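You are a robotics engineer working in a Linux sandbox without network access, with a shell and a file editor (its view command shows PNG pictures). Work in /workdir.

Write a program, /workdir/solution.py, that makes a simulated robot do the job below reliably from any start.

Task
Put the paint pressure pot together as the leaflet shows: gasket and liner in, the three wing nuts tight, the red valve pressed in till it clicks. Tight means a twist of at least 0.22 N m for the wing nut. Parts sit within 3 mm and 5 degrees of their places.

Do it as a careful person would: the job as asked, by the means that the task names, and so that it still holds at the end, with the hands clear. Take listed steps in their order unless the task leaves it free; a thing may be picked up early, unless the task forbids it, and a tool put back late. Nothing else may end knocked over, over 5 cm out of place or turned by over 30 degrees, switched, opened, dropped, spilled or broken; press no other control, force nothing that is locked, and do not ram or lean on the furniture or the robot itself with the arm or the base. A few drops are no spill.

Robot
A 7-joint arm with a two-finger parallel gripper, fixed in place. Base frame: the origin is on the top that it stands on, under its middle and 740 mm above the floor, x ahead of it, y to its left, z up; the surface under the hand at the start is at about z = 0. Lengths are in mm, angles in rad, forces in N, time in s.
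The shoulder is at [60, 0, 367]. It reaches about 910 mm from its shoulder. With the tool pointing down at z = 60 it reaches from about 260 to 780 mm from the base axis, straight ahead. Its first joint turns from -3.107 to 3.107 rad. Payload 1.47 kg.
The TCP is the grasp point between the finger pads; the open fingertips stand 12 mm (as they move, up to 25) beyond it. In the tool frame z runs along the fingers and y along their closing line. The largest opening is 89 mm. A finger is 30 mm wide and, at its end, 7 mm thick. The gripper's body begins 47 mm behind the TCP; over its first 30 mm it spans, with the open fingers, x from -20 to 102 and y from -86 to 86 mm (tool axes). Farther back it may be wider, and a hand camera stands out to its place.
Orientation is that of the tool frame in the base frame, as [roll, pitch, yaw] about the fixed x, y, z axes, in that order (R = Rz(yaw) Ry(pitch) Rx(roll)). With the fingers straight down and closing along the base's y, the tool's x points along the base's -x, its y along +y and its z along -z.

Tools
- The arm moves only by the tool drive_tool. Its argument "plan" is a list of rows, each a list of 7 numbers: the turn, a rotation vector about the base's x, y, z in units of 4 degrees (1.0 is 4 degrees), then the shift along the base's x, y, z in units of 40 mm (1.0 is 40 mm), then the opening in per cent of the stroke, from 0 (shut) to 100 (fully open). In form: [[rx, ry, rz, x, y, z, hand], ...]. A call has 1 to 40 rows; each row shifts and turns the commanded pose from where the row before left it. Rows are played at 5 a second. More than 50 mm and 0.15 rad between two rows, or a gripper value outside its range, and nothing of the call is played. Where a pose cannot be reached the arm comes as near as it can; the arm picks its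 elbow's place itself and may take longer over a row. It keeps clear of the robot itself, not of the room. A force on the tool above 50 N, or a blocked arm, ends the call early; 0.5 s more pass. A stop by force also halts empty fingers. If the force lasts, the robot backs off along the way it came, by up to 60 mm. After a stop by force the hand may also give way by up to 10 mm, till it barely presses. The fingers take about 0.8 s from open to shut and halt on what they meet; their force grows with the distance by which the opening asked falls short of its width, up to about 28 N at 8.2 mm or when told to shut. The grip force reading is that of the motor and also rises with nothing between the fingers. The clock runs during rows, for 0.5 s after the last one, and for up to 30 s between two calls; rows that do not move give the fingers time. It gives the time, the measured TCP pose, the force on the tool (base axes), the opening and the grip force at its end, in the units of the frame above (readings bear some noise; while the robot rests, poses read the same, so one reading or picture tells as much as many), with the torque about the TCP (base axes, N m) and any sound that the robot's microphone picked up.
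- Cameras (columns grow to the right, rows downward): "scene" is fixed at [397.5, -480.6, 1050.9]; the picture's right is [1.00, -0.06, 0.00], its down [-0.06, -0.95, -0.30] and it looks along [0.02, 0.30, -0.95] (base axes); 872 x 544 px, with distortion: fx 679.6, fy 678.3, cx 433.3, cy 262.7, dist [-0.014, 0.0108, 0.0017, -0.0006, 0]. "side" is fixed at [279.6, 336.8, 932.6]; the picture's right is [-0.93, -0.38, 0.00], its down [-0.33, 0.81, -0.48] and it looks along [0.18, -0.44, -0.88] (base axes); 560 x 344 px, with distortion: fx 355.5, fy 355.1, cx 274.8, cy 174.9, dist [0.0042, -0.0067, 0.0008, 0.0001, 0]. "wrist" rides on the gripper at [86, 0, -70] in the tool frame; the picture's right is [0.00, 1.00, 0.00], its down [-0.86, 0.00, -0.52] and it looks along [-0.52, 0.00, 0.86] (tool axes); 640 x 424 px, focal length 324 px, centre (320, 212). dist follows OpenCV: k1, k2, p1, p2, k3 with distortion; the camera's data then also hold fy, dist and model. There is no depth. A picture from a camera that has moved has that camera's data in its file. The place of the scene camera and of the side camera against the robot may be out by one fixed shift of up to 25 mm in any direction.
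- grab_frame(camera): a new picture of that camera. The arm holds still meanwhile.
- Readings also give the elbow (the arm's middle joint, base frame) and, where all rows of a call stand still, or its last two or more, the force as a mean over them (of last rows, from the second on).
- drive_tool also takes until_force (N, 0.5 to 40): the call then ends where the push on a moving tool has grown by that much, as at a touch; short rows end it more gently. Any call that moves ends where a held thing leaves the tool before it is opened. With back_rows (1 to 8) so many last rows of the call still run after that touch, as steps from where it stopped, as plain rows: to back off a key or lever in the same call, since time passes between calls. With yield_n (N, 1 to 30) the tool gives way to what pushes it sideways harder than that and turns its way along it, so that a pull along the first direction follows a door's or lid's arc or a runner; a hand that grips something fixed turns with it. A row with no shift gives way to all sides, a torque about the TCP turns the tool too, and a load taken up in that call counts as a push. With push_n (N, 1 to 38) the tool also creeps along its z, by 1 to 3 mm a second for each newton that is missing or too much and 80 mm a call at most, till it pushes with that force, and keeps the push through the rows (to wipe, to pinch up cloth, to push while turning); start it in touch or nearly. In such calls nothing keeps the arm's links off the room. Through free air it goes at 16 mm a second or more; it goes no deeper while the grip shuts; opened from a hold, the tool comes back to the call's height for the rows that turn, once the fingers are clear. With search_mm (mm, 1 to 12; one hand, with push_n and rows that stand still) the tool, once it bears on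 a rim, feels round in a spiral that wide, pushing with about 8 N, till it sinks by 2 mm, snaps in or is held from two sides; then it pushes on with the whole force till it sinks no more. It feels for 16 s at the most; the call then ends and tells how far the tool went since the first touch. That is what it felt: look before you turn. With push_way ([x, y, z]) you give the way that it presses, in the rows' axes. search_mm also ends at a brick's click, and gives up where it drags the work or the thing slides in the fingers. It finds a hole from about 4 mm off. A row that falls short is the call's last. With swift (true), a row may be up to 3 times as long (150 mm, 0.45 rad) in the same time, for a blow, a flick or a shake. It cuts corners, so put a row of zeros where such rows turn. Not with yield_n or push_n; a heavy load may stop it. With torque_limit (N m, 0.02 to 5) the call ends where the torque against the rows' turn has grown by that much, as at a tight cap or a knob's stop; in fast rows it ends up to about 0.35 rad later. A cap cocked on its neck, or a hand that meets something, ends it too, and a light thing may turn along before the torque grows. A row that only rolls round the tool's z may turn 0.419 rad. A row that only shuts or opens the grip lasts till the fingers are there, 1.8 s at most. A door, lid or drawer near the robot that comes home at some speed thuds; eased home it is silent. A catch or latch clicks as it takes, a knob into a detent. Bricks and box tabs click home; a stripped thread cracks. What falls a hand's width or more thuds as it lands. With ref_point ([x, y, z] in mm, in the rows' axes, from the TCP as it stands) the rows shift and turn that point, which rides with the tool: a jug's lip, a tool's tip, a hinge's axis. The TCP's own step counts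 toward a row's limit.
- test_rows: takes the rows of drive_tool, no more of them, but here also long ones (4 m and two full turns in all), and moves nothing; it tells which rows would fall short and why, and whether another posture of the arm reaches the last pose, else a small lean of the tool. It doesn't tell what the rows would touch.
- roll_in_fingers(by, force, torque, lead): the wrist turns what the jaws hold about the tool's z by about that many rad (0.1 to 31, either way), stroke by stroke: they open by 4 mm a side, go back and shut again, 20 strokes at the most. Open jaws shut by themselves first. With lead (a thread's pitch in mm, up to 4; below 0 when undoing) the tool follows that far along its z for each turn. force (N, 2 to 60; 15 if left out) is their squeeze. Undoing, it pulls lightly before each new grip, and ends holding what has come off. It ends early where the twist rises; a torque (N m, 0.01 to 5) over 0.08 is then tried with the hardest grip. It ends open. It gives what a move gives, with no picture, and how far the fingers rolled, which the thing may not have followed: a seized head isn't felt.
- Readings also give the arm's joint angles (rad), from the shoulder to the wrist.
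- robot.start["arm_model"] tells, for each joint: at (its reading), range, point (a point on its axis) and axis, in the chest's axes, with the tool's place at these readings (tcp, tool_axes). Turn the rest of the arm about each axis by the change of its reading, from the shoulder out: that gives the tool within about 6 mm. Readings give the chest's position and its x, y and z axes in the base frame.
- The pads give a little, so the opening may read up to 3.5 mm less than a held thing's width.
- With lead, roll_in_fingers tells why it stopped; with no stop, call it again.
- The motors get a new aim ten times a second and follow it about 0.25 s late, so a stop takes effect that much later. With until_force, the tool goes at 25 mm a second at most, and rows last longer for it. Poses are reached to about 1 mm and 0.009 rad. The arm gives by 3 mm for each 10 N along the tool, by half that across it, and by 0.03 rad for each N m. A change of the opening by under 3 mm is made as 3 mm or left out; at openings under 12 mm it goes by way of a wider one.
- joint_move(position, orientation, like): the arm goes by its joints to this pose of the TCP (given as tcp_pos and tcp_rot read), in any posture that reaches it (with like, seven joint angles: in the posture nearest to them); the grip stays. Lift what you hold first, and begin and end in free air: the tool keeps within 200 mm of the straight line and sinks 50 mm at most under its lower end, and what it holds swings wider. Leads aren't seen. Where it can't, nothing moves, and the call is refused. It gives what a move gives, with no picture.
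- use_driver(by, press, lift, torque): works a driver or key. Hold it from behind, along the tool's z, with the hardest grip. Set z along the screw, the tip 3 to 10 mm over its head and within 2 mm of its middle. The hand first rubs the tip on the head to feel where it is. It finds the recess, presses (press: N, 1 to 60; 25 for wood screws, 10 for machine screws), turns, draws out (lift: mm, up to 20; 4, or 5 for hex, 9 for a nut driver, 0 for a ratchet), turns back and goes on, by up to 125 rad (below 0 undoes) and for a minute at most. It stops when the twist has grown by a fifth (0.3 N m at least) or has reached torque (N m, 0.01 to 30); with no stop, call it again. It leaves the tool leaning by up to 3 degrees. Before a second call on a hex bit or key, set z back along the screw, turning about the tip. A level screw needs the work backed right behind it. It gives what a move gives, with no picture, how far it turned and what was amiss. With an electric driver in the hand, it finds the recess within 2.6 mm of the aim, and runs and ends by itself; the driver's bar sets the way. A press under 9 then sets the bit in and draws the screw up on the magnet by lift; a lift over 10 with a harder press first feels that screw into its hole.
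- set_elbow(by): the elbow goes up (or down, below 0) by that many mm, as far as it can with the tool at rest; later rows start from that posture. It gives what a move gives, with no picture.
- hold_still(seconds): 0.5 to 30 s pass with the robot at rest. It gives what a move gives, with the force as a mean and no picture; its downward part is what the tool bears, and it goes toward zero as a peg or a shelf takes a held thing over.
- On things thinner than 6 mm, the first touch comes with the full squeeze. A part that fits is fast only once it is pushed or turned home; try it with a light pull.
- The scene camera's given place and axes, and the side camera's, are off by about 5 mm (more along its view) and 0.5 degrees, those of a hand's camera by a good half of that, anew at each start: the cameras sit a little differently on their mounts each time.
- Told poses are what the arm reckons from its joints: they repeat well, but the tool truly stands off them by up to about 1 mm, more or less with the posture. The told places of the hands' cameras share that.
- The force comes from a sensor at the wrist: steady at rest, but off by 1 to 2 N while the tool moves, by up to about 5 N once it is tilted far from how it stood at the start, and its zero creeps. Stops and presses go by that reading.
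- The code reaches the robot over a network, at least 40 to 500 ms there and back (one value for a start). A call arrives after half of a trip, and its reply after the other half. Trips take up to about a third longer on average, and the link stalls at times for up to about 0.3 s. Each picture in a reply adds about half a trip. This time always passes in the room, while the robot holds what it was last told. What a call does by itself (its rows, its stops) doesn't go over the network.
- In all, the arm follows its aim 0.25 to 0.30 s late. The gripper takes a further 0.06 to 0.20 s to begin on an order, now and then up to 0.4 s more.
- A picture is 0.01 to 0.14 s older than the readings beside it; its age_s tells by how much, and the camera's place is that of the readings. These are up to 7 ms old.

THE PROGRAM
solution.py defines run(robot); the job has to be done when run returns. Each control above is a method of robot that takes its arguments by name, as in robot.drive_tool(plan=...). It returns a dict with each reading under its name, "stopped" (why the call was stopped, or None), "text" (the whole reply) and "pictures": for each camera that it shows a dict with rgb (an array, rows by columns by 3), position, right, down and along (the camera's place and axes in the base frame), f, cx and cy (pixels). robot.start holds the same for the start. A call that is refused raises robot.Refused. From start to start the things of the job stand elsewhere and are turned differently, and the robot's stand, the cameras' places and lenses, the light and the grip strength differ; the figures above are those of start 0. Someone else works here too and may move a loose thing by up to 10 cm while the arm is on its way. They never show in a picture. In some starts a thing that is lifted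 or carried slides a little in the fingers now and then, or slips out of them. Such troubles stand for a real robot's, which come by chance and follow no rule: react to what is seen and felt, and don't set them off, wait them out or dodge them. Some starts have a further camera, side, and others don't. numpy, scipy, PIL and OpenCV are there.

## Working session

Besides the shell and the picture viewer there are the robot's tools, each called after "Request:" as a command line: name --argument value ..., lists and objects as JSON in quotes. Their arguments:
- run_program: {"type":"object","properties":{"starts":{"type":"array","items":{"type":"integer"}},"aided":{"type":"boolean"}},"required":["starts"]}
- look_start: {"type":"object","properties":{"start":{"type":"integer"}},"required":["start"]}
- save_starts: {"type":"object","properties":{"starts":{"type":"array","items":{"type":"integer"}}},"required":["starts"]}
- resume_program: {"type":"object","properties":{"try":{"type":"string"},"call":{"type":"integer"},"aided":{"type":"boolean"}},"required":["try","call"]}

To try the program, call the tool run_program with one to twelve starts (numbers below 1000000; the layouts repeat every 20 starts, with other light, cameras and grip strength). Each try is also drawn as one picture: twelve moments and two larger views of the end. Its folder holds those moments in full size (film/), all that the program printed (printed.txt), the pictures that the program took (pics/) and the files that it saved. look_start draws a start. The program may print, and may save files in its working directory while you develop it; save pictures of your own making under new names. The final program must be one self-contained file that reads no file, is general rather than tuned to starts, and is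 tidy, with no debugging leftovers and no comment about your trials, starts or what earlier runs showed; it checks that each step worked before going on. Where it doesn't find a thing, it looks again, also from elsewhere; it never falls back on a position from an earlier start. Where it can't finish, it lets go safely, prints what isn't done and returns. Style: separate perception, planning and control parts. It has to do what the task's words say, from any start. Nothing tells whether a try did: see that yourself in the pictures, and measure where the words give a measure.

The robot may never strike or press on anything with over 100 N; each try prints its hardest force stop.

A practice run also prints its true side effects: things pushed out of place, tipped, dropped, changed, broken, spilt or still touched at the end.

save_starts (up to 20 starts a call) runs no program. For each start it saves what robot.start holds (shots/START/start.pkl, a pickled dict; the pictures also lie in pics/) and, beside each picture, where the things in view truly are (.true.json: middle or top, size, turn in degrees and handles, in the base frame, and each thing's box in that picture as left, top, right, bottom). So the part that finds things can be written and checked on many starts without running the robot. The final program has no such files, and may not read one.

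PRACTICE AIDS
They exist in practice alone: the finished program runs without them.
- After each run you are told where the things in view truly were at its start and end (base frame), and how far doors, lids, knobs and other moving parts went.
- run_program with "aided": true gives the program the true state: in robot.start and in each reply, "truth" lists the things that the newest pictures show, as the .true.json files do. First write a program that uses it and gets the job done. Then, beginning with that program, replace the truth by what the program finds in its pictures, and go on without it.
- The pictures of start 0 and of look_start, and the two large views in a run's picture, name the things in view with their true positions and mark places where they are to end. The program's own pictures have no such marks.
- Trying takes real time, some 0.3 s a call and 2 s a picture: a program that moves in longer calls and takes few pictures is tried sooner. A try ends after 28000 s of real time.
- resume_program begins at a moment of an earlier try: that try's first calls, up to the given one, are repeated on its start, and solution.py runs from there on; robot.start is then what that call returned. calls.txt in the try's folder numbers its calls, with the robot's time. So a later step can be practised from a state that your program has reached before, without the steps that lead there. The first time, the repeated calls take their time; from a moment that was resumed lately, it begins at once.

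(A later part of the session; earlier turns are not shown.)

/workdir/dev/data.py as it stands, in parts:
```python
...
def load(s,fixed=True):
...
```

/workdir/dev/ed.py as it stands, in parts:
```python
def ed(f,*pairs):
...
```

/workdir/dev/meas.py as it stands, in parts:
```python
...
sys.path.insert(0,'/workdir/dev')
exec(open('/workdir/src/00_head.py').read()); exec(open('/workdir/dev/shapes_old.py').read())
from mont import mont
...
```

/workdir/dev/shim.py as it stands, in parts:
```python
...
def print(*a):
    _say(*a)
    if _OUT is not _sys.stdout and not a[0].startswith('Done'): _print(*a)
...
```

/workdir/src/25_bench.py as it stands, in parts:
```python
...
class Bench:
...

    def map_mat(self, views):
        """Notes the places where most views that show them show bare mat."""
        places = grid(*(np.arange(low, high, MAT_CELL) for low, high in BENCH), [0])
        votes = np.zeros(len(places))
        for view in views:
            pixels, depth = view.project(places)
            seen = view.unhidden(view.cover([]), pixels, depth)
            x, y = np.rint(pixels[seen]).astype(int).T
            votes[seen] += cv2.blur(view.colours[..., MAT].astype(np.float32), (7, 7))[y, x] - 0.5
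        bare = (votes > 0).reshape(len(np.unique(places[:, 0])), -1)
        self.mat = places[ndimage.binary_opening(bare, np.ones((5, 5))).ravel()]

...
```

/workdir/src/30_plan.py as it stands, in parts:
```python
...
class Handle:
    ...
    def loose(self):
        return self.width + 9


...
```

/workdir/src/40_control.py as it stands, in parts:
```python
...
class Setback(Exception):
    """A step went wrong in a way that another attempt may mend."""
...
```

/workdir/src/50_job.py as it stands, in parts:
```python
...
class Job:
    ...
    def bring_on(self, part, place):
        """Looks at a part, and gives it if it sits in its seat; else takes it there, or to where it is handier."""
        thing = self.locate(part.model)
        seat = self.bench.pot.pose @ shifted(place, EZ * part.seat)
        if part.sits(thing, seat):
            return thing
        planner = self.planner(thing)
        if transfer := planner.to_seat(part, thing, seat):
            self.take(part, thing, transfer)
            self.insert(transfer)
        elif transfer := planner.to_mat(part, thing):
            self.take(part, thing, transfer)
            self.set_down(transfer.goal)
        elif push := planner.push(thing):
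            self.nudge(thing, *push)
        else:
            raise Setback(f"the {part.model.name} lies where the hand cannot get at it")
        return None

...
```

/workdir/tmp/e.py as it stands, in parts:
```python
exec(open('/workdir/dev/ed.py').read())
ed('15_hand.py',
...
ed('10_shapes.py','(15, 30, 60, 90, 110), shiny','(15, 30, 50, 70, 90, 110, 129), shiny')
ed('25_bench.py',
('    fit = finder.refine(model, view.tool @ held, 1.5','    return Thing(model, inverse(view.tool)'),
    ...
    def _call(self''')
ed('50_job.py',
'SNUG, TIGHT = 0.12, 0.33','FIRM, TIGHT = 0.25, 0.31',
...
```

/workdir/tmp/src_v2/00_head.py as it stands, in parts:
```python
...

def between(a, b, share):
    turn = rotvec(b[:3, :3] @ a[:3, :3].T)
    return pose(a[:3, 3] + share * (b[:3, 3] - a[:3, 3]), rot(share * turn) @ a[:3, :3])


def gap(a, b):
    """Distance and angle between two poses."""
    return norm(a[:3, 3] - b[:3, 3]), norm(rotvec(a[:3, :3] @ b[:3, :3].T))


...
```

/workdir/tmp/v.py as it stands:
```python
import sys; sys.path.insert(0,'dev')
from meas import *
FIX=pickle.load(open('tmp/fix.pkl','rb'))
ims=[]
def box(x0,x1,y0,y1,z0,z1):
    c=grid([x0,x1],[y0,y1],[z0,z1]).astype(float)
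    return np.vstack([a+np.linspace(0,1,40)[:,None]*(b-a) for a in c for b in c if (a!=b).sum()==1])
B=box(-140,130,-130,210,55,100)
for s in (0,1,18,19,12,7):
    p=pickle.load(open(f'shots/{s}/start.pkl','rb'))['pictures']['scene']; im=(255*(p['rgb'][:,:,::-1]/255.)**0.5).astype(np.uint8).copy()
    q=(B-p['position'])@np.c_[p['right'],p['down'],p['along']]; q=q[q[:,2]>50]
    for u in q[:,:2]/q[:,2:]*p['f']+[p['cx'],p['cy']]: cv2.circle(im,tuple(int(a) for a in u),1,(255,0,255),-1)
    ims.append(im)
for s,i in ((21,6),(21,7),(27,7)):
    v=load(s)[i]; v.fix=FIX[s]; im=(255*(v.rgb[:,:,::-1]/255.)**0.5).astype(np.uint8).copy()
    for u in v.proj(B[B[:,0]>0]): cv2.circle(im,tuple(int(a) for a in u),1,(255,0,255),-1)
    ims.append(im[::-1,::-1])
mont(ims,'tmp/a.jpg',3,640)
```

View /workdir/start0/pics/000_scene.png

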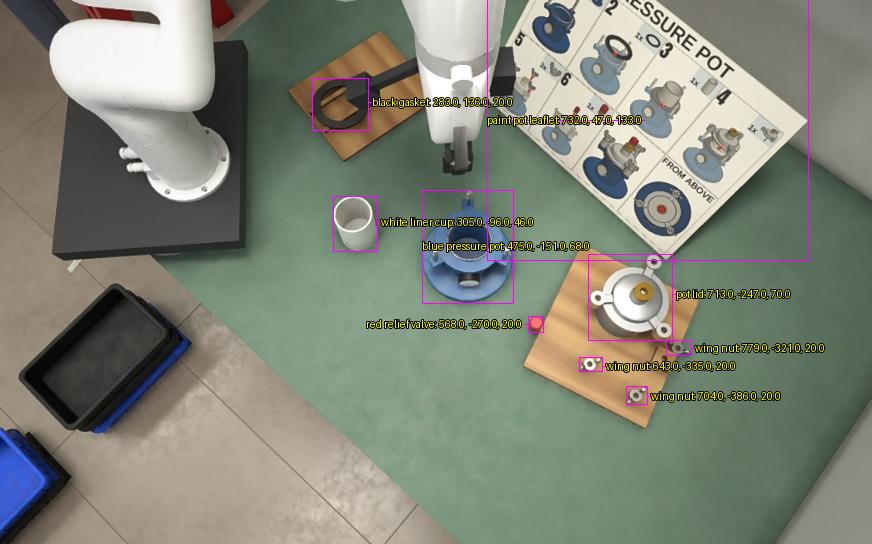

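```bash
cd /workdir; ls dev runs | head -120; cat dev/brief.sh; cat dev/all.sh; cat dev/t_dry.py; df -h . | tail -1
```

```text
dev:
all.sh
brief.sh
build.sh
calls.py
collect.py
data.py
ed.py
exp_valve.py
explib.py
m1.py
m2.py
meas.py
mont.py
replay.py
shapes_old.py
shim.py
showshots.py
t_close.py
t_drop.py
t_dry.py
t_exec.py
t_hand.py
t_hard.py
t_leaf.py
t_plan.py
t_survey.py
truths.py
v.py

runs:
002_start1
004_start0
005_start12
006_start20
006_start21
006_start22
006_start23
006_start24
006_start25
006_start26
006_start27
006_start28
006_start29
007_start30
007_start31
007_start33
007_start34
007_start35
007_start36
007_start37
007_start38
007_start39
008_start0
009_start0
010_start0
011_start0
012_start0
013_start0
014_start0
015_start0
016_start0
017_start0
018_start5
019_start2
019_start9
020_start0
020_start12
020_start16
020_start7
021_start43
021_start48
021_start55
021_start56
022_start41
022_start44
022_start46
022_start50
023_start51
023_start53
023_start54
023_start57
f=/workdir/runs/$1/trace.txt; [ -f $f ] || f=/workdir/runs/$1/printed.txt
grep -v -e 'stops so far' -e 'place_pot True' -e 'torque grew' -e '] take w' $f | sed -e 's/  */ /g' -e 's/ c[0-9]* w[0-9]*\]/]/' -e 's/wing nut/nut/' -e 's/ lift \[ 0. 0. [0-9.]*\]//' -e 's/ goal .*//' | cut -c1-${2:-150}
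python3 $1 12 20 21 22 23 24 25 26 27 28 > /workdir/tmp/o1 2>&1 &  python3 $1 29 30 31 33 34 35 36 37 38 39 > /workdir/tmp/o2 2>&1; wait
cat /workdir/tmp/o1 /workdir/tmp/o2 | awk '/^[0-9]/{s=$1;next}{print $1,$2,s,$0}' | sed 's/  */ /g' | sort -s -k1,1 | cut -d' ' -f3- | cut -c1-${2:-110}
"""The whole job on a kinematic robot with perfect sight: reports setbacks and the least true clearance of swings."""
from t_plan import *
import data,warnings
warnings.simplefilter('ignore')
class Fake:
    class Refused(Exception): pass
    def __init__(s,start):
        s.start=start; s.arm=Arm(start); s.arm.range=s.arm.range+[[-0.15],[0.15]]; s.arm.stretch/=0.98; s.q=np.array(start['joint angles']); s.T=s.arm.forward(s.q[None])[0][0]; s.w=89; s.n=0; s.dq=0; s.worst=(99,''); s.notes=[]; s.obj=0
    def rd(s): return {'tcp_pos':s.T[:3,3].copy(),'tcp_rot':Rotation.from_matrix(s.T[:3,:3]).as_euler('xyz'),'joint angles':s.q,'gripper_width':s.w,'moment':[0,0,0],'stopped':None,'heard':'snap'}
    def joint_move(s,position,orientation,like):
        T=pose(position,Rotation.from_euler('xyz',orientation).as_matrix()); path=np.linspace(s.q,like,40); j=s.job; s.n+=1; s.dq+=np.abs(s.q-like).max()
        c,r=s.arm.balls(path,j.balls()); P=s.arm.forward(path)[0][:,:3,3]
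        if P[:,2].min()<min(P[0,2],P[-1,2])-45: s.notes.append('SINK')
        for t in s.truth.things(j.load and j.load.thing):
            d=(t.distance(c.reshape(-1,3)).reshape(c.shape[:2])-r).min() if norm(c-t.middle).min()<t.model.radius+90 else 99
            if d<s.worst[0]: s.worst=(round(float(d),1),t.model.name,s.step)
        s.q,s.T=np.array(like),T; return s.rd()
    def drive_tool(s,plan,**k):
        for r in plan: s.T=pose(s.T[:3,3]+40*np.array(r[3:6]),rot(4*DEG*np.array(r[:3]))@s.T[:3,:3]); s.w=max(r[6]*.89,s.obj)
        q,ok=s.arm.solve(s.T[None],s.q[None]); s.q=q[0]
        if not ok[0]: s.notes.append('SHORT '+s.step)
        return s.rd()
    def grab_frame(s,camera):
        C=s.T@CAMERA; return {'pictures':{'wrist':dict(rgb=np.zeros((4,4,3),np.uint8),position=C[:3,3],right=C[:3,0],down=C[:3,1],along=C[:3,2],f=324,cx=320,cy=212)}}
data.see_in_hand=lambda v,m,h: Thing(m,h,1)
Bench.place_pot=lambda *a,**k: True; Bench.still_there=lambda *a: True
class Dry(Job):
    def examine(j,t):
        if tilt(t.pose)<30*DEG and t.model is NUT and getattr(t,'put',0): t.pose=pose(t.middle*[1,1,0]); t.put=0
        n=2 if tilt(t.pose)<.05 else 4; v=j.inspect(t,n)
        if len(v)<n: j.R.notes.append('%d views %s'%(len(v),t.model.name))
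        elif angle_between(v[0].eye-t.middle,v[1].eye-t.middle)<25*DEG: j.R.notes.append('alike '+t.model.name)
        return True
    def take(j,p,t,tr):
        j.R.obj=tr.handle.width
        if tr.cost>1.2: j.R.notes.append('%s:w%.0f c%.1f %.0f/%.0f'%(t.model.name,tr.handle.width,tr.cost,lean_of(t.pose@tr.grasp)/DEG,lean_of(tr.goal@tr.grasp)/DEG))
        Job.take(j,p,t,tr)
    def set_down(j,g): t=j.load.thing; Job.set_down(j,g); t.pose=g; t.put=1
    def release(j): Job.release(j); j.R.obj=0
    def run_down(j,n,l): j.reach_nut(n); j.leave_nut(n); n.pose=shifted(n.pose,-7.5*EZ); return True
    def tighten(j,n,r):
        if r>.05: j.check_nut(n); j.reach_nut(n); j.leave_nut(n)
        return True
def make(s):
    R=Fake(pickle.load(open(f'/workdir/shots/{s}/start.pkl','rb'))); j=Dry(R); j.R=R; R.job=j; R.truth=b=bench_of(s)
    for t in b.loose:
        if t.model is LINER and tilt(t.pose)>2.5: t.pose=turned(t.pose,rot(t.pose[:3,0]*np.pi),t.middle)
        t.pose=b.grounded(t)
    return R,j
if __name__=='__main__':
  for s in [int(a) for a in sys.argv[1:]] or ALL:
    R,j=make(s); t0=time.time(); R.step='survey'; print(s)
    n=[len(j.look_from(j.planner().overview(*SURVEYS[0])))]; j.bench=R.truth
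    n+=[len(j.inspect(t,4)) for t in (j.bench.pot,*[t for t in j.bench.fixtures if 'board' in t.model.name])]+[len(j.look_from(j.planner().overview(*a))) for a in SURVEYS]
    try:
        for R.step,f in (('gasket',lambda:j.fit(GASKET_PART)),('liner',lambda:j.fit(LINER_PART)),('lid',lambda:j.fit(LID_PART)),('nuts',j.fit_nuts),('valve',j.fit_valve),('end',j.withdraw)): f()
    except (GaveUp,Setback) as e: R.notes.append('STOP %s'%e)
    print('  dry',n,R.n,'%.0f rad'%R.dq,R.worst,R.notes,'%.0fs'%(time.time()-t0),flush=True)
/dev/vda        252G  3.2G   79G   4% /
```

```bash
cd /workdir; python3 - <<'E'
exec(open('dev/ed.py').read())
ed('50_job.py','''        else:
            raise Setback(f"the {part.model.name} lies where the hand cannot get at it")''','''        else:
            self.bench.put_last(thing)
            raise Setback(f"the {part.model.name} lies where the hand cannot get at it")''')
ed('25_bench.py','''    def map_mat(self, views):''','''    def put_last(self, thing):
        self.loose.sort(key=lambda other: other is thing)

    def map_mat(self, views):''')
ed('00_head.py',('def between(a, b, share):','def gap(a, b):'),'')
E
grep -n "[^_]between(" src/*.py dev/*.py | head; sh dev/build.sh; cd dev; time sh all.sh t_dry.py 260
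```

```text
1908 solution.py
12 dry [9, 4, 4, 4, 9, 8, 6] 143 128 rad (-2.9, 'lid board', 'lid') ['lid:w7 c4.2 60/68'] 35s
20 dry [9, 4, 4, 4, 9, 8, 6] 124 108 rad (7.0, 'pot', 'nuts') ['wing nut:w4 c2.8 30/30'] 35s
21 dry [9, 4, 4, 4, 9, 8, 6] 129 108 rad (2.9, 'pot', 'nuts') [] 29s
22 dry [9, 4, 4, 4, 9, 8, 6] 119 101 rad (7.0, 'pot', 'nuts') [] 26s
23 dry [9, 4, 4, 4, 9, 8, 6] 125 110 rad (7.0, 'pot', 'nuts') [] 28s
24 dry [9, 4, 4, 4, 9, 8, 6] 123 101 rad (7.0, 'pot', 'nuts') [] 27s
25 dry [9, 4, 4, 4, 9, 8, 6] 130 103 rad (7.0, 'lid', 'nuts') [] 29s
26 dry [9, 4, 4, 4, 9, 8, 6] 124 105 rad (7.0, 'pot', 'nuts') [] 29s
27 dry [9, 4, 4, 4, 9, 8, 6] 129 122 rad (7.0, 'pot', 'nuts') ['lid:w26 c2.4 42/70', 'SINK', 'SINK'] 31s
28 dry [9, 4, 4, 4, 9, 8, 6] 128 117 rad (6.9, 'pot', 'liner') [] 29s
29 dry [9, 4, 4, 4, 9, 8, 6] 124 104 rad (7.0, 'pot', 'nuts') [] 28s
30 dry [9, 4, 4, 4, 9, 8, 6] 124 109 rad (7.0, 'pot', 'nuts') [] 28s
31 dry [9, 4, 4, 4, 9, 8, 6] 124 107 rad (7.0, 'pot', 'nuts') [] 28s
33 dry [9, 4, 4, 4, 9, 8, 6] 119 103 rad (7.0, 'pot', 'nuts') [] 26s
34 dry [9, 4, 4, 4, 9, 8, 6] 123 110 rad (7.0, 'pot', 'nuts') [] 27s
35 dry [9, 4, 4, 4, 9, 8, 6] 121 108 rad (7.0, 'pot', 'nuts') [] 29s
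36 dry [9, 4, 4, 4, 9, 8, 6] 133 123 rad (7.0, 'pot', 'liner') ['wing nut:w37 c5.7 10/90', 'SINK'] 32s
37 dry [9, 4, 4, 4, 9, 8, 6] 126 106 rad (7.0, 'pot', 'nuts') ['wing nut:w37 c2.8 40/40'] 35s
38 dry [9, 4, 4, 4, 9, 8, 6] 125 100 rad (7.0, 'pot', 'nuts') [] 29s
39 dry [9, 4, 4, 4, 9, 8, 6] 127 97 rad (7.0, 'pot', 'nuts') [] 30s
real	5m6.031s
user	9m49.761s
sys	0m1.158s
```

Request:
run_program --starts '[61,64,78,79]' --aided true

```text
start 61: the program ran to its end; ended at 870 s after 453 calls; force stops 0; side effects: none; picture: runs/024_start61/film.png
truly, at the start (base frame, mm): blue pressure pot middle [395.0, -88.0, 68.0], turned 38.0 degrees; black gasket middle [189.0, 110.0, 20.0], turned -33.0 degrees; white liner cup middle [251.0, 237.0, 54.0], turned -122.0 degrees; pot lid middle [602.0, -215.0, 70.0], turned 136.0 degrees; red relief valve middle [369.0, -255.0, 20.0], turned 70.0 degrees; wing nut middle [274.0, -42.0, 12.0], turned -13.0 degrees; wing nut middle [496.0, -337.0, 12.0], turned -126.0 degrees; wing nut middle [527.0, -371.0, 12.0], turned -155.0 degrees
truly, at the end (base frame, mm): blue pressure pot middle [394.0, -88.0, 68.0], turned 38.0 degrees; black gasket middle [395.0, -88.0, 94.0], turned -12.0 degrees; white liner cup middle [395.0, -88.0, 64.0], turned -173.0 degrees; pot lid middle [390.0, -98.0, 89.0], turned 158.0 degrees; red relief valve middle [394.0, -88.0, 156.0], turned 95.0 degrees; wing nut middle [359.0, -42.0, 130.0], turned 128.0 degrees; wing nut middle [373.0, -142.0, 130.0], turned -83.0 degrees; wing nut middle [452.0, -80.0, 130.0], turned 147.0 degrees; paint pot leaflet middle [588.0, 178.0, 133.0], turned -38.0 degrees; lid board middle [586.0, -217.0, 39.0], turned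 -48.0 degrees
Trying again: the fingers did not get round the wing nut.
Trying again: the wing nut has moved.

start 64: the program ran to its end; ended at 819 s after 427 calls; force stops 0; side effects: none; picture: runs/024_start64/film.png
truly, at the start (base frame, mm): blue pressure pot middle [491.0, 100.0, 68.0], turned -87.0 degrees; black gasket middle [184.0, 144.0, 20.0], turned 5.0 degrees; white liner cup middle [335.0, 128.0, 46.0], turned -43.0 degrees; pot lid middle [764.0, 204.0, 70.0], turned -5.0 degrees; red relief valve middle [680.0, 261.0, 28.0], turned 156.0 degrees; wing nut middle [560.0, 277.0, 12.0], turned 62.0 degrees; wing nut middle [739.0, 17.0, 12.0], turned 145.0 degrees; wing nut middle [818.0, 75.0, 20.0], turned 60.0 degrees; paint pot leaflet middle [513.0, 429.0, 133.0], turned -1.0 degrees; gasket board middle [180.0, 189.0, 9.0], turned 5.0 degrees
truly, at the end (base frame, mm): blue pressure pot middle [491.0, 100.0, 68.0], turned -88.0 degrees; black gasket middle [491.0, 100.0, 94.0], turned -21.0 degrees; white liner cup middle [492.0, 100.0, 64.0], turned -63.0 degrees; pot lid middle [485.0, 108.0, 89.0], turned 32.0 degrees; red relief valve middle [490.0, 100.0, 156.0], turned 170.0 degrees; wing nut middle [460.0, 149.0, 130.0], turned -27.0 degrees; wing nut middle [464.0, 49.0, 130.0], turned 152.0 degrees; wing nut middle [549.0, 102.0, 130.0], turned 31.0 degrees; paint pot leaflet middle [513.0, 429.0, 133.0], turned -1.0 degrees; lid board middle [759.0, 156.0, 39.0], turned -5.0 degrees

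start 78: the program ran to its end; ended at 821 s after 434 calls; force stops 0; side effects: none; picture: runs/024_start78/film.png
truly, at the start (base frame, mm): blue pressure pot middle [303.0, -255.0, 68.0], turned 117.0 degrees; black gasket middle [238.0, 74.0, 20.0], turned -75.0 degrees; white liner cup middle [220.0, -100.0, 46.0], turned -50.0 degrees; pot lid middle [341.0, -490.0, 70.0], turned -95.0 degrees; red relief valve middle [234.0, -414.0, 28.0], turned -115.0 degrees; wing nut middle [318.0, -639.0, 12.0], turned 110.0 degrees; wing nut middle [246.0, -519.0, 20.0], turned -13.0 degrees; wing nut middle [198.0, -553.0, 20.0], turned -179.0 degrees
truly, at the end (base frame, mm): blue pressure pot middle [303.0, -254.0, 68.0], turned 116.0 degrees; black gasket middle [303.0, -255.0, 94.0], turned 158.0 degrees; white liner cup middle [303.0, -253.0, 64.0], turned -71.0 degrees; pot lid middle [312.0, -260.0, 89.0], turned -124.0 degrees; red relief valve middle [303.0, -254.0, 156.0], turned -93.0 degrees; wing nut middle [307.0, -196.0, 130.0], turned 76.0 degrees; wing nut middle [351.0, -286.0, 130.0], turned -67.0 degrees; wing nut middle [251.0, -279.0, 130.0], turned 71.0 degrees; paint pot leaflet middle [539.0, -227.0, 133.0], turned -87.0 degrees; lid board middle [293.0, -486.0, 39.0], turned -95.0 degrees

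start 79: the program ran to its end; ended at 927 s after 435 calls; force stops 0; side effects: none; picture: runs/024_start79/film.png
truly, at the start (base frame, mm): blue pressure pot middle [265.0, -327.0, 68.0], turned -88.0 degrees; black gasket middle [234.0, -33.0, 20.0], turned -94.0 degrees; white liner cup middle [430.0, -119.0, 46.0], turned 104.0 degrees; pot lid middle [339.0, -554.0, 70.0], turned 6.0 degrees; red relief valve middle [356.0, -455.0, 20.0], turned -106.0 degrees; wing nut middle [419.0, -412.0, 12.0], turned -145.0 degrees; wing nut middle [235.0, -648.0, 20.0], turned 55.0 degrees; wing nut middle [162.0, -649.0, 12.0], turned 92.0 degrees
truly, at the end (base frame, mm): blue pressure pot middle [264.0, -326.0, 68.0], turned -88.0 degrees; black gasket middle [264.0, -327.0, 94.0], turned 77.0 degrees; white liner cup middle [264.0, -327.0, 64.0], turned 63.0 degrees; pot lid middle [258.0, -319.0, 89.0], turned 32.0 degrees; red relief valve middle [263.0, -327.0, 156.0], turned -112.0 degrees; wing nut middle [233.0, -278.0, 130.0], turned 65.0 degrees; wing nut middle [322.0, -324.0, 130.0], turned 92.0 degrees; wing nut middle [237.0, -378.0, 130.0], turned -37.0 degrees; paint pot leaflet middle [610.0, -374.0, 133.0], turned -95.0 degrees; lid board middle [285.0, -605.0, 39.0], turned -90.0 degrees
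```

```bash
cd /workdir; for s in 61 64; do echo == $s; sh dev/brief.sh 024_start$s 170; done
```

```text
== 61
[27 39s] survey cam [ 2.9 -0.6 1.4] [ 0.1 -0.1 0. ]
 leaflet [589.7 179.6 0. ] T0.0 Y-37 s0.93 
 lid board [ 586.5 -217.9 0. ] T0.0 Y-48 s0.94 
 gasket board [214. 147. -0.] T0.0 Y-33 s0.79 
 pot [395.3 -88.7 -0. ] T0.0 Y38 s0.86 
 gasket [189.4 109.5 17.6] T0.1 Y-2 s0.87 
 liner [251.2 236.1 8.6] T0.3 Y9 s0.91 
 lid [ 609.8 -208. 77.9] T0.2 Y15 s0.85 
 valve [ 369.6 -255. 1.5] T0.5 Y-3 s0.76 
 nut [274.3 -42.9 0.4] T0.2 Y167 s0.82 
 nut [ 496. -337.2 0.5] T1.0 Y54 s0.77 
 nut [ 527. -371.7 0.7] T1.8 Y25 s0.77 
[27 39s] Done: finding the parts.
[32 57s] place 2v gasket [189.3 109.8 17.5] T0.0 Y-11 s0.88 | err [ 0.3 -0.2 0.1] T0 Y-33.0
[32 57s] to_seat w18 cost 0.78 lean 20/20 tipz -1.6
[42 74s] see_in_hand d [ 0.5 -1. -0.5] r [-0.5 0.1 0.2] w16.8 gasket [395.9 -88. 151.6] T0.7 Y8 s0.83 | err [0.9 0.1 0.2] T1 Y-13.0
[45 79s] see_in_hand d [-0.1 0.7 0.1] r [0.1 0. 0.5] w16.8 gasket [395.3 -88.7 113.8] T0.1 Y8 s0.75 | err [1.3 0.3 0.4] T0 Y-13.0
[47 82s] move False left [ 0. 0.4 14. ] F [-0.5, 1.0, 0.4]
[54 90s] place 2v gasket [396. -88.8 92.3] T0.0 Y12 s0.81 | err [ 1. -0.8 -0.1] T0 Y-12.0
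[54 90s] Done: the gasket.
[59 97s] place 2v liner [251.4 236.7 8.2] T0.0 Y13 s0.93 | err [ 0.4 -0.3 -0.1] T0 Y-122.0
[59 97s] to_seat w58 cost 0.03 lean 0/0 tipz 73.0
[70 113s] see_in_hand d [ 0.5 -0.4 -0.2] r [-0.2 -0.4 1.6] w57.2 liner [394.7 -89.4 153. ] T0.8 Y-38 s0.88 | err [ 0.2 -0.2 0.7] T0 Y-172.0
[73 117s] see_in_hand d [-0.4 0.6 0.2] r [ 0.3 -0.1 -0.5] w57.2 liner [394.5 -88.9 107.6] T0.3 Y-38 s0.87 | err [-0.4 -0.1 0.3] T0 Y-172.0
[75 126s] move False left [-0.1 -0. 9.1] F [-0.3, -0.1, 0.7]
[82 133s] place 2v liner [395.7 -88.9 18.1] T0.0 Y-43 s0.93 | err [ 0.7 0.1 -0.2] T0 Y-173.0
[82 133s] Done: the liner.
[86 139s] place 2v lid [ 609.8 -207.8 77.7] T0.0 Y16 s0.84 | err [ 0.8 0.1 -0.3] T0 Y136.0
[86 139s] to_seat w26 cost 0.00 lean 0/0 tipz 27.0
[96 155s] see_in_hand d [ 0.4 0. -0.4] r [-0.1 -0.1 -0.3] w25.6 lid [395.2 -87.7 217.3] T0.2 Y38 s0.79 | err [ 0.5 -0. -0.7] T0 Y158.0
[99 160s] see_in_hand d [-0.2 0. 0.1] r [-0. 0.1 0.3] w25.6 lid [394.7 -88.1 144.5] T0.2 Y38 s0.80 | err [ 0.9 -0.3 -0.4] T0 Y158.0
[101 166s] move False left [-0.1 0.6 3.1] F [0.1, -0.1, -2.3]
[108 174s] place 2v lid [395.3 -88.3 96.7] T0.0 Y38 s0.80 | err [ 0.6 -0.6 -0.3] T0 Y158.0
[108 174s] Done: the lid.
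[115 186s] place 2v nut [274.3 -42.6 0. ] T0.0 Y167 s0.77 | err [ 0.3 -0.6 -0.4] T0 Y-13.0
[115 186s] to_seat w18 cost 0.85 lean 10/10 tipz 2.6
[119 194s] move False left [ 3. 0.6 20.3] F [-0.4, 0.5, 0.8]
[120 195s] move False left [ 3.3 0.5 20.4] F [-0.1, 0.3, -0.1]
[120 195s] Trying again: the fingers did not get round the nut.
[131 214s] place 2v nut [274.2 -42.6 0. ] T0.0 Y167 s0.78 | err [ 0.2 -0.6 -0.4] T0 Y-13.0
[131 214s] to_seat w18 cost 1.00 lean 10/10 tipz 4.0
[142 239s] see_in_hand d [ 0.6 0.2 -0.5] r [-0.2 -0.6 -1.3] w17.2 nut [359.6 -43. 145.7] T0.7 Y25 s0.75 | err [0.7 0.1 0.3] T0 Y-155.0
[144 244s] move False left [-0.1 0.3 3.2] F [-0.2, -0.6, 0.9]
[151 252s] place 2v nut [359.3 -42.9 126.2] T0.0 Y28 s0.77 | err [ 0.3 0.1 -0.2] T0 Y-153.0
[155 257s] place 2v nut [359.2 -42.9 126.2] T0.0 Y28 s0.78 | err [ 0.2 0.1 -0.2] T0 Y-153.0
[176 335s] place 2v nut [359.3 -42.9 119.2] T0.0 Y167 s0.75 | err [ 0.3 0.1 -0.2] T0 Y-12.0
[181 342s] place 2v nut [ 496.4 -336.9 0.1] T0.0 Y54 s0.86 | err [ 0.4 0.1 -0.3] T0 Y-126.0
[181 342s] to_seat w18 cost 0.17 lean 0/0 tipz 2.5
[184 349s] still_there NO
[184 349s] Trying again: the nut has moved.
[191 358s] place 2v nut [ 430.5 -315. 0. ] T0.0 Y78 s0.86 | err [ 0.5 0. -0.4] T0 Y-101.0
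[195 368s] place 4v nut [ 430.7 -315.1 0. ] T0.0 Y78 s0.86 | err [ 0.7 -0.1 -0.4] T0 Y-101.0
[195 368s] to_seat w18 cost 0.16 lean 0/0 tipz 2.5
[205 384s] see_in_hand d [ 0.9 -0.1 -0.1] r [-0.4 0.5 1.3] w17.2 nut [ 375.3 -143. 144.5] T0.8 Y142 s0.72 | err [1.3 0.1 0.1] T0 Y-38.0
[207 389s] move False left [-0.1 0.1 2.9] F [-0.4, -0.5, 0.7]
[214 397s] place 2v nut [ 373.4 -142.2 126.2] T0.0 Y137 s0.78 | err [ 0.4 -0.2 -0.2] T0 Y-43.0
[218 403s] place 2v nut [ 373.4 -141.9 126.3] T0.0 Y137 s0.79 | err [ 0.4 0.1 -0.1] T0 Y-43.0
[239 483s] place 2v nut [ 373.3 -142.1 119. ] T0.0 Y63 s0.75 | err [ 0.3 -0.1 -0.4] T0 Y63.0
[244 491s] place 2v nut [ 527.5 -371.6 0. ] T0.0 Y25 s0.82 | err [ 0.5 -0.6 -0.4] T0 Y-155.0
[244 491s] to_seat w18 cost 0.16 lean 0/0 tipz 2.5
[254 507s] see_in_hand d [ 0.1 0.2 -0.4] r [-0.2 -0.8 -0.4] w17.2 nut [452.6 -80. 144.7] T0.9 Y8 s0.70 | err [ 0.7 -1. 0.3] T0 Y-171.0
[256 511s] move False left [0.2 0.4 3.6] F [-0.3, 0.0, 1.0]
[263 519s] place 2v nut [452.3 -79.9 125.8] T0.0 Y11 s0.82 | err [ 0.3 0.1 -0.6] T0 Y-169.0
[267 524s] place 2v nut [452.3 -80. 126.1] T0.0 Y12 s0.76 | err [ 0.3 0. -0.3] T0 Y-169.0
[288 603s] place 2v nut [452.4 -80.1 119.2] T0.0 Y168 s0.77 | err [ 0.4 -0.1 -0.2] T0 Y-12.0
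[292 609s] place 2v nut [359.1 -42.5 119.1] T0.0 Y168 s0.79 | err [ 1.1 -0.5 -0.3] T0 Y-12.0
[316 652s] tighten (-0.62:0.00) (0.32:-0.01) (-0.41:0.00) (0.07:-0.01) 1.81:0.04 -1.23:-0.01 0.75!-0.13 0.77:0.20 0.80:0.22 0.84:0.27 0.87:0.26 0.91:0.27 0.94:0.30 0.98:0
[321 659s] place 2v nut [ 373.3 -142. 119.2] T0.0 Y63 s0.77 | err [ 0.3 -0. -0.2] T0 Y63.0
[336 688s] tighten (-1.52:-0.01) 0.73!-0.17 0.75:0.22 0.79:0.26 0.82:0.27 0.86:0.23 0.90:0.26 0.93:0.33 0.97:0.32 1.00:0.35
[341 694s] place 2v nut [452.4 -80.1 119.3] T0.0 Y168 s0.75 | err [ 0.4 -0.1 -0.1] T0 Y-12.0
[363 733s] tighten (0.02:-0.01) 1.85:0.04 -1.26:-0.01 0.28!-0.10 0.30:0.20 0.33:0.24 0.37:0.24 0.40:0.30 0.43:0.24 0.47:0.29 0.50:0.27 0.54:0.27 0.58:0.31 0.61:0.38
[368 739s] place 2v nut [359.5 -42.3 118.5] T0.0 Y128 s0.76 | err [ 0.5 -0.3 0.1] T0 Y128.0
[376 754s] tighten (0.76:0.00) 1.15!-0.04 1.16:0.53
[381 760s] place 2v nut [ 373. -141.9 118.5] T0.0 Y121 s0.76 | err [0. 0.1 0.1] T0 Y-59.0
[399 785s] tighten (0.58:-0.01) 1.07!-0.16 1.09:0.25 1.12:0.29 1.16:0.29 1.19:0.26 1.22:0.33 1.26:0.24 1.30:0.24 1.33:0.30 1.36:0.33 1.40:0.29 1.44:0.43
[404 792s] place 2v nut [452.4 -80.3 118.1] T0.0 Y157 s0.81 | err [ 0.4 -0.3 -0.3] T0 Y157.0
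[416 812s] tighten (0.20:-0.01) 0.60!-0.15 0.63:0.35 0.66:0.31 0.70:0.31 0.74:0.32 0.77:0.45
[416 812s] Done: the nuts.
[424 822s] place 2v valve [ 369.7 -254.9 0.2] T0.0 Y-29 s0.86 | err [0.7 0.1 0.2] T0 Y70.0
[424 822s] to_seat w20 cost 0.03 lean 0/0 tipz 21.0
[434 837s] see_in_hand d [-0. 0. 0.3] r [-0.6 0.5 -0.1] w20.0 valve [395. -89.4 156.9] T0.8 Y-7 s0.82 | err [ 1. -0.1 -0.2] T1 Y92.0
[436 841s] move False left [-0.2 -0.1 9.3] F [-0.5, -0.5, 0.0]
[438 846s] move False left [-0.2 -0.3 3.2] F [-1.3, -0.4, 1.0]
[445 854s] place 2v valve [394.4 -88.8 137.3] T0.0 Y-9 s0.88 | err [ 0.4 -0.8 0.3] T0 Y95.0
[449 863s] ! drive_tool ['heard: snap']
[449 863s] move False left [ 0.8 -0.1 20.3] F [-0.1, -0.7, 1.4]
[450 864s] Done: the valve.
[453 870s] end
== 64
[28 43s] survey cam [ 2.3 -0.9 2. ] [ 0.1 -0.1 0.1]
 leaflet [514. 431.3 0. ] T0.0 Y-1 s0.94 
 lid board [760. 155.8 0. ] T0.0 Y-5 s0.84 
 gasket board [182. 188.8 -0. ] T0.0 Y5 s0.79 
 pot [492. 99.7 0. ] T0.0 Y33 s0.84 
 gasket [185.6 144.1 17.1] T0.2 Y-4 s0.85 
 liner [336. 127.5 0.6] T0.1 Y-8 s0.92 
 lid [764.2 193.6 77.5] T0.3 Y115 s0.86 
 valve [681.8 261.2 8.2] T1.8 Y4 s0.80 
 nut [561.9 276. 0.1] T1.6 Y63 s0.77 
 nut [740.6 17.1 -0.2] T1.4 Y145 s0.76 
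 nut [819.9 75. 7.3] T1.5 Y47 s0.69 
[28 43s] Done: finding the parts.
[33 59s] place 2v gasket [185.5 144.3 16.9] T0.0 Y-1 s0.80 | err [ 1.5 0.3 -0.5] T0 Y5.0
[33 59s] to_seat w18 cost 0.70 lean 10/10 tipz -1.7
[43 77s] see_in_hand d [ 0.5 0. -0.7] r [-0.5 0.2 0.2] w16.8 gasket [492.3 100.2 152.8] T0.9 Y-27 s0.81 | err [ 1.3 -0.8 0.4] T1 Y-20.0
[46 82s] see_in_hand d [-0.1 -0.7 -0. ] r [0.1 0.1 0.7] w16.8 gasket [491.8 100.1 113.8] T0.0 Y-28 s0.76 | err [0.8 0.1 0.4] T0 Y-20.0
[48 86s] move False left [-0.2 0.4 11.6] F [0.3, 0.6, 0.4]
[55 94s] place 2v gasket [492.8 100.2 92.3] T0.0 Y-31 s0.84 | err [ 1.8 -0.8 -0.1] T0 Y-20.0
[55 94s] Done: the gasket.
[59 99s] place 2v liner [335.9 127.5 0.3] T0.0 Y-8 s0.93 | err [ 0.9 -0.5 0. ] T0 Y-43.0
[59 99s] to_seat w58 cost 0.04 lean 0/0 tipz 73.0
[69 114s] see_in_hand d [0.1 0.3 0.5] r [-0.1 -0. 0.6] w58.1 liner [491. 99.3 152.5] T0.2 Y-28 s0.87 | err [ 0.9 -0.5 0.2] T0 Y-62.0
[72 120s] see_in_hand d [-0.6 -0. 0.1] r [-0. 0. 1.6] w58.1 liner [491.4 99. 107.8] T0.3 Y-30 s0.88 | err [ 1.3 -0.8 0.5] T0 Y-62.0
[74 128s] move False left [0.2 0.2 8.3] F [-0.2, 0.1, 0.8]
[81 135s] place 2v liner [492.7 99.3 18.5] T0.0 Y-23 s0.90 | err [ 1.7 -0.7 0.2] T0 Y-62.0
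[81 135s] Done: the liner.
[85 142s] place 2v lid [764.1 193.6 77.7] T0.0 Y115 s0.80 | err [ 1. -0.5 -0.3] T0 Y-5.0
[85 142s] to_seat w26 cost 0.07 lean 10/10 tipz 27.2
[95 159s] see_in_hand d [-0.5 0.4 0. ] r [-0.2 0.1 0. ] w26.1 lid [492.5 99.7 217.1] T0.3 Y153 s0.76 | err [ 1.2 0.1 -0.9] T0 Y33.0
[98 164s] see_in_hand d [ 0.1 0.2 -0.7] r [-0. -0.1 -0. ] w26.1 lid [491.8 99.7 145.1] T0.2 Y153 s0.76 | err [1.5 0.1 0.1] T0 Y33.0
[100 170s] move False left [0.2 0.3 3. ] F [0.0, 0.1, -2.2]
[107 178s] place 2v lid [492.9 99.8 96.7] T0.0 Y153 s0.82 | err [ 1.5 -0.8 -0.3] T0 Y33.0
[107 178s] Done: the lid.
[112 186s] place 2v nut [561.6 276.5 0. ] T0.0 Y62 s0.80 | err [ 1.6 -0.5 -0.4] T0 Y62.0
[112 186s] to_seat w18 cost 0.16 lean 0/0 tipz 2.5
[122 200s] see_in_hand d [ 1.4 0.1 -0.3] r [ 0.1 -0.4 -0.1] w16.8 nut [461.8 148.6 145.1] T0.5 Y48 s0.41 | err [ 0.9 -0.4 -0.3] T1 Y56.0
[124 204s] move False left [0.1 0.8 2.7] F [0.0, 0.2, 0.2]
[131 212s] place 2v nut [460.4 148.5 126.2] T0.0 Y56 s0.78 | err [ 1.4 -0.5 -0.2] T0 Y55.0
[135 217s] place 2v nut [460.5 148.6 126. ] T0.0 Y55 s0.76 | err [ 1.5 -0.4 -0.4] T0 Y55.0
[156 296s] place 2v nut [460.5 148.5 119.1] T0.0 Y-99 s0.74 | err [ 1.5 -0.5 -0.3] T0 Y-99.0
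[161 303s] place 2v nut [740.3 16.9 0. ] T0.0 Y145 s0.79 | err [ 1.3 -0.1 -0.4] T0 Y145.0
[161 303s] to_seat w18 cost 0.17 lean 0/0 tipz 2.5
[171 318s] see_in_hand d [-0.1 0.4 -0.2] r [0.2 0.2 1. ] w17.2 nut [465.9 48.5 144.8] T0.5 Y-178 s0.75 | err [ 1. -0.6 0.4] T0 Y-178.0
[173 323s] move False left [-0.1 -0.1 2.8] F [-0.1, 0.6, 0.4]
[180 331s] place 2v nut [465.1 48.3 125.9] T0.0 Y-180 s0.76 | err [ 1.1 -0.7 -0.5] T0 Y-179.0
[184 336s] place 2v nut [465.2 48.3 126.1] T0.0 Y-180 s0.78 | err [ 1.2 -0.7 -0.3] T0 Y-179.0
[205 416s] place 2v nut [465.2 48.3 119.1] T0.0 Y-180 s0.66 | err [ 1.2 -0.7 -0.3] T0 Y1.0
[211 426s] place 2v nut [819.2 75. 8. ] T0.0 Y59 s0.80 | err [ 1.2 0. -0.4] T0 Y60.0
[211 426s] to_seat w18 cost 1.16 lean 20/20 tipz 7.0
[221 443s] see_in_hand d [ 0.7 0.4 -0.1] r [ 0.2 0. -1.5] w17.2 nut [550.8 101.4 145.2] T0.3 Y64 s0.69 | err [1.7 0.5 0.8] T0 Y63.0
[223 447s] move False left [ 0.2 0.4 12. ] F [-0.4, 0.8, 0.0]
[225 452s] move False left [0.2 1.4 3.5] F [0.4, 2.7, -0.2]
[232 460s] place 2v nut [550.2 101.8 126. ] T0.0 Y67 s0.80 | err [ 1.2 -0.2 -0.4] T0 Y67.0
[236 466s] place 2v nut [550. 102. 126.] T0.0 Y67 s0.76 | err [ 1. -0. -0.4] T0 Y67.0
[256 540s] place 2v nut [550.2 102. 119.4] T0.0 Y111 s0.74 | err [1.2 0. 0. ] T0 Y-69.0
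[260 545s] place 2v nut [461.1 148.4 119. ] T0.0 Y-100 s0.75 | err [ 1.1 -0.6 -0.4] T0 Y-99.0
[285 593s] tighten (-0.60:0.02) (0.13:0.01) (-0.95:0.00) (-1.04:0.01) 1.78:0.07 -1.26:0.02 0.78!-0.05 0.81:0.28 0.84:0.28 0.87:0.22 0.91:0.26 0.94:0.24 0.98:0.26 1.01:0.3
[290 599s] place 2v nut [465.2 48.5 119.5] T0.0 Y180 s0.74 | err [ 1.2 -0.5 0.1] T0 Y0.0
[322 646s] tighten (0.12:0.01) 1.83:0.09 -1.25:0.02 0.23!-0.14 0.24:0.21 0.28:0.23 0.31:0.20 0.35:0.22 0.38:0.27 0.41:0.26 0.45:0.25 0.48:0.25 0.51:0.24 0.55:0.25 0.58:0.
[327 652s] place 2v nut [550.2 101.9 119.7] T0.0 Y110 s0.75 | err [ 1.2 -0.1 0.3] T0 Y-69.0
[348 694s] tighten (-1.71:0.03) 1.59:0.09 -1.29:0.02 -0.38!-0.15 -0.36:0.26 -0.33:0.28 -0.29:0.21 -0.27:0.29 -0.23:0.32 -0.20:0.27 -0.16:0.38 -0.13:0.38
[353 699s] place 2v nut [461.3 148.6 118.2] T0.0 Y153 s0.74 | err [ 1.3 -0.4 -0.2] T0 Y-27.0
[361 714s] tighten (0.82:0.03) 1.22!-0.04 1.24:0.48
[366 722s] place 2v nut [465.3 48.3 118.7] T0.0 Y158 s0.74 | err [ 1.3 -0.7 0.3] T0 Y158.0
[377 740s] tighten (0.49:0.02) 0.89!-0.11 0.90:0.27 0.94:0.29 0.98:0.36 1.00:0.75
[382 746s] place 2v nut [550.1 101.7 118.4] T0.0 Y36 s0.72 | err [ 1.1 -0.3 -0. ] T0 Y36.0
[392 762s] tighten (-0.43:0.02) -0.05!-0.13 -0.03:0.27 0.00:0.33 0.03:0.42
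[392 762s] Done: the nuts.
[398 770s] place 2v valve [680.8 260.6 8. ] T0.0 Y-7 s0.80 | err [ 0.8 -0.4 0. ] T0 Y156.0
[398 770s] to_seat w20 cost 0.01 lean 0/0 tipz 21.0
[408 786s] see_in_hand d [-0.5 0.1 0.7] r [ 0.2 1.3 -0.2] w20.1 valve [492.2 99.6 155.9] T1.1 Y2 s0.79 | err [ 0.9 -0.6 -0.1] T1 Y165.0
[410 790s] move False left [-0.4 0. 10.5] F [-0.8, 0.3, -0.6]
[412 795s] move False left [-0.7 -0.2 4. ] F [-1.2, 0.3, -0.8]
[419 803s] place 2v valve [491.6 99.4 137. ] T0.0 Y2 s0.81 | err [ 1.6 -0.6 0. ] T0 Y170.0
[423 812s] ! drive_tool ['heard: snap']
[423 812s] move False left [ 1.2 0.5 20.7] F [-0.4, -0.1, -0.3]
[424 814s] Done: the valve.
[427 819s] end
```

View /workdir/runs/024_start61/film.png

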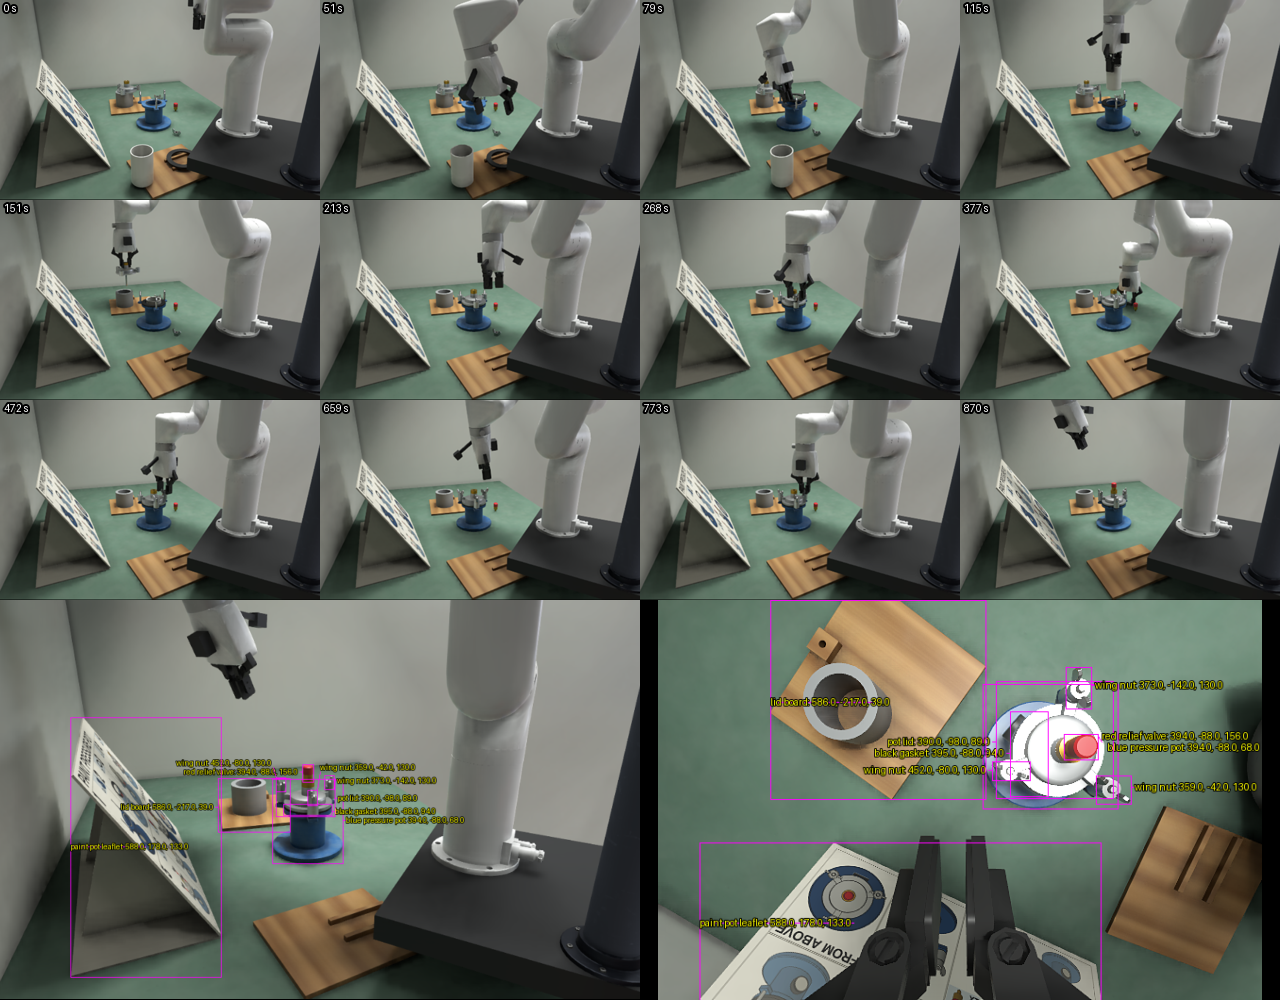

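```bash
cd /workdir; cat dev/calls.py; python3 dev/calls.py 024_start61 115 123; python3 - <<'E'
import pickle
st,log=pickle.load(open('/workdir/runs/024_start61/log.pkl','rb'))
for i in (118,119): print(log[i][2]['text']); print()
E
cat dev/v.py; cat runs/024_start61/printed.txt | head -30; ls runs/024_start61
```

```text
import pickle,sys,numpy as np
np.set_printoptions(suppress=True,precision=2,linewidth=200)
s,log=pickle.load(open(f'/workdir/runs/{sys.argv[1]}/log.pkl','rb'))
for a,b in zip(sys.argv[2::2],sys.argv[3::2]):
  for i in range(int(a)-1,int(b)):
    n,k,o=log[i]
    if isinstance(o,str): print(i+1,n,{a:np.round(b,2) for a,b in k.items()},o); continue
    if n=='grab_frame': print(i+1,'pic',[(u['name'][-9:],*u['centre'][:2],u['yaw']) for u in o.get('truth') or [] if u['name'][-9:] in('lid board','ssure pot','t leaflet')]); continue
    print(i+1,n[:5],len(k.get('plan',[])) or np.round(k.get('position',[])),o['time_s'],o['tcp_pos'],np.array(o['joint angles']),o['gripper_width'],o['ft_force'],o['moment'][2],(o['stopped'] or '')[:30])
115 pic [('ssure pot', 395.0, -88.0, 38.0), ('lid board', 586.0, -217.0, -48.0), ('t leaflet', 588.0, 178.0, -38.0)]
116 drive 1 189.7 [297.1, -61.5, 97.8] [-0.36 -0.    0.03  2.85  0.3   0.53  2.54] 35.6 [-0.4, 0.1, 0.4] 0.0 
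117 joint [286. -42.  72.] 191.5 [285.2, -42.1, 71.7] [ 0.53  0.09 -0.65  2.93  0.07  0.32  2.91] 35.6 [-0.3, 0.6, 0.0] 0.02 
118 pic [('ssure pot', 395.0, -88.0, 38.0), ('lid board', 586.0, -217.0, -48.0), ('t leaflet', 588.0, 178.0, -38.0)]
119 drive 3 194.1 [280.9, -41.9, 47.7] [ 0.39  0.22 -0.42  2.92  0.39  0.21  2.69] 35.6 [-0.4, 0.5, 0.8] 0.03 stopped in row 3: the force on
120 drive 2 195.1 [281.2, -42.0, 47.8] [ 0.39  0.22 -0.42  2.92  0.39  0.21  2.69] 35.6 [-0.1, 0.3, -0.1] 0.01 stopped in row 1: the force on
121 drive 1 196.4 [281.2, -42.0, 47.8] [ 0.39  0.22 -0.42  2.92  0.39  0.21  2.69] 44.4 [-0.4, 0.2, -0.3] 0.01 
122 drive 3 197.6 [289.0, -42.0, 92.0] [ 0.58 -0.05 -0.77  2.93 -0.18  0.42  3.08] 44.4 [-0.3, 0.2, -0.4] 0.01 
123 drive 1 199.1 [289.3, -42.4, 92.0] [ 0.57 -0.05 -0.77  2.93 -0.18  0.42  3.08] 88.8 [-0.1, 0.2, -0.1] 0.01 
time_s: 194.1
tcp_pos: [280.9, -41.9, 47.7]
tcp_rot: [-3.141, -0.173, -3.105]
ft_force: [-0.4, 0.5, 0.8]
moment: [-0.06, -0.09, 0.03]
gripper_width: 35.6
grip_force: 0.1
joint angles: [0.391, 0.222, -0.419, 2.918, 0.389, 0.208, 2.69]
elbow: [170.8, 23.0, 642.1]
joints allow a turn about the tool's z of: [0.873, -6.283]
chest position: [-0.1, -0.1, 367.2]
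chest axes: [[1.0, 0.0, 0.0], [0.0, 1.0, 0.0], [0.0, 0.0, 1.0]]
stopped in row 3: the force on the tool changed by as much as was asked; the commanded pose now lies on the row's line, as far along as the tool got

time_s: 195.1
tcp_pos: [281.2, -42.0, 47.8]
tcp_rot: [-3.141, -0.173, -3.105]
ft_force: [-0.1, 0.3, -0.1]
moment: [-0.05, -0.02, 0.01]
gripper_width: 35.6
grip_force: 0.1
joint angles: [0.393, 0.223, -0.422, 2.916, 0.391, 0.211, 2.69]
elbow: [170.8, 23.0, 642.1]
joints allow a turn about the tool's z of: [0.873, -6.283]
chest position: [-0.1, -0.1, 367.2]
chest axes: [[1.0, 0.0, 0.0], [0.0, 1.0, 0.0], [0.0, 0.0, 1.0]]
stopped in row 1: the force on the tool changed by as much as was asked; the commanded pose now lies on the row's line, as far along as the tool got

import sys; sys.path.insert(0,'/workdir/dev')
from data import *
run=sys.argv[1]; cam=runcam(run); ns=[int(a) for a in sys.argv[2:]]
ns=[min(picnums(run),key=lambda k:abs(k-n)) for n in ns]
mont([picfiles(run)[n] for n in ns],'/workdir/tmp/a.jpg',3,520,[str(n) for n in ns])
Trying again: the fingers did not get round the wing nut.
Trying again: the wing nut has moved.
calls.txt
film
film.png
log.pkl
pics
printed.txt
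solution.py
trace.txt
```

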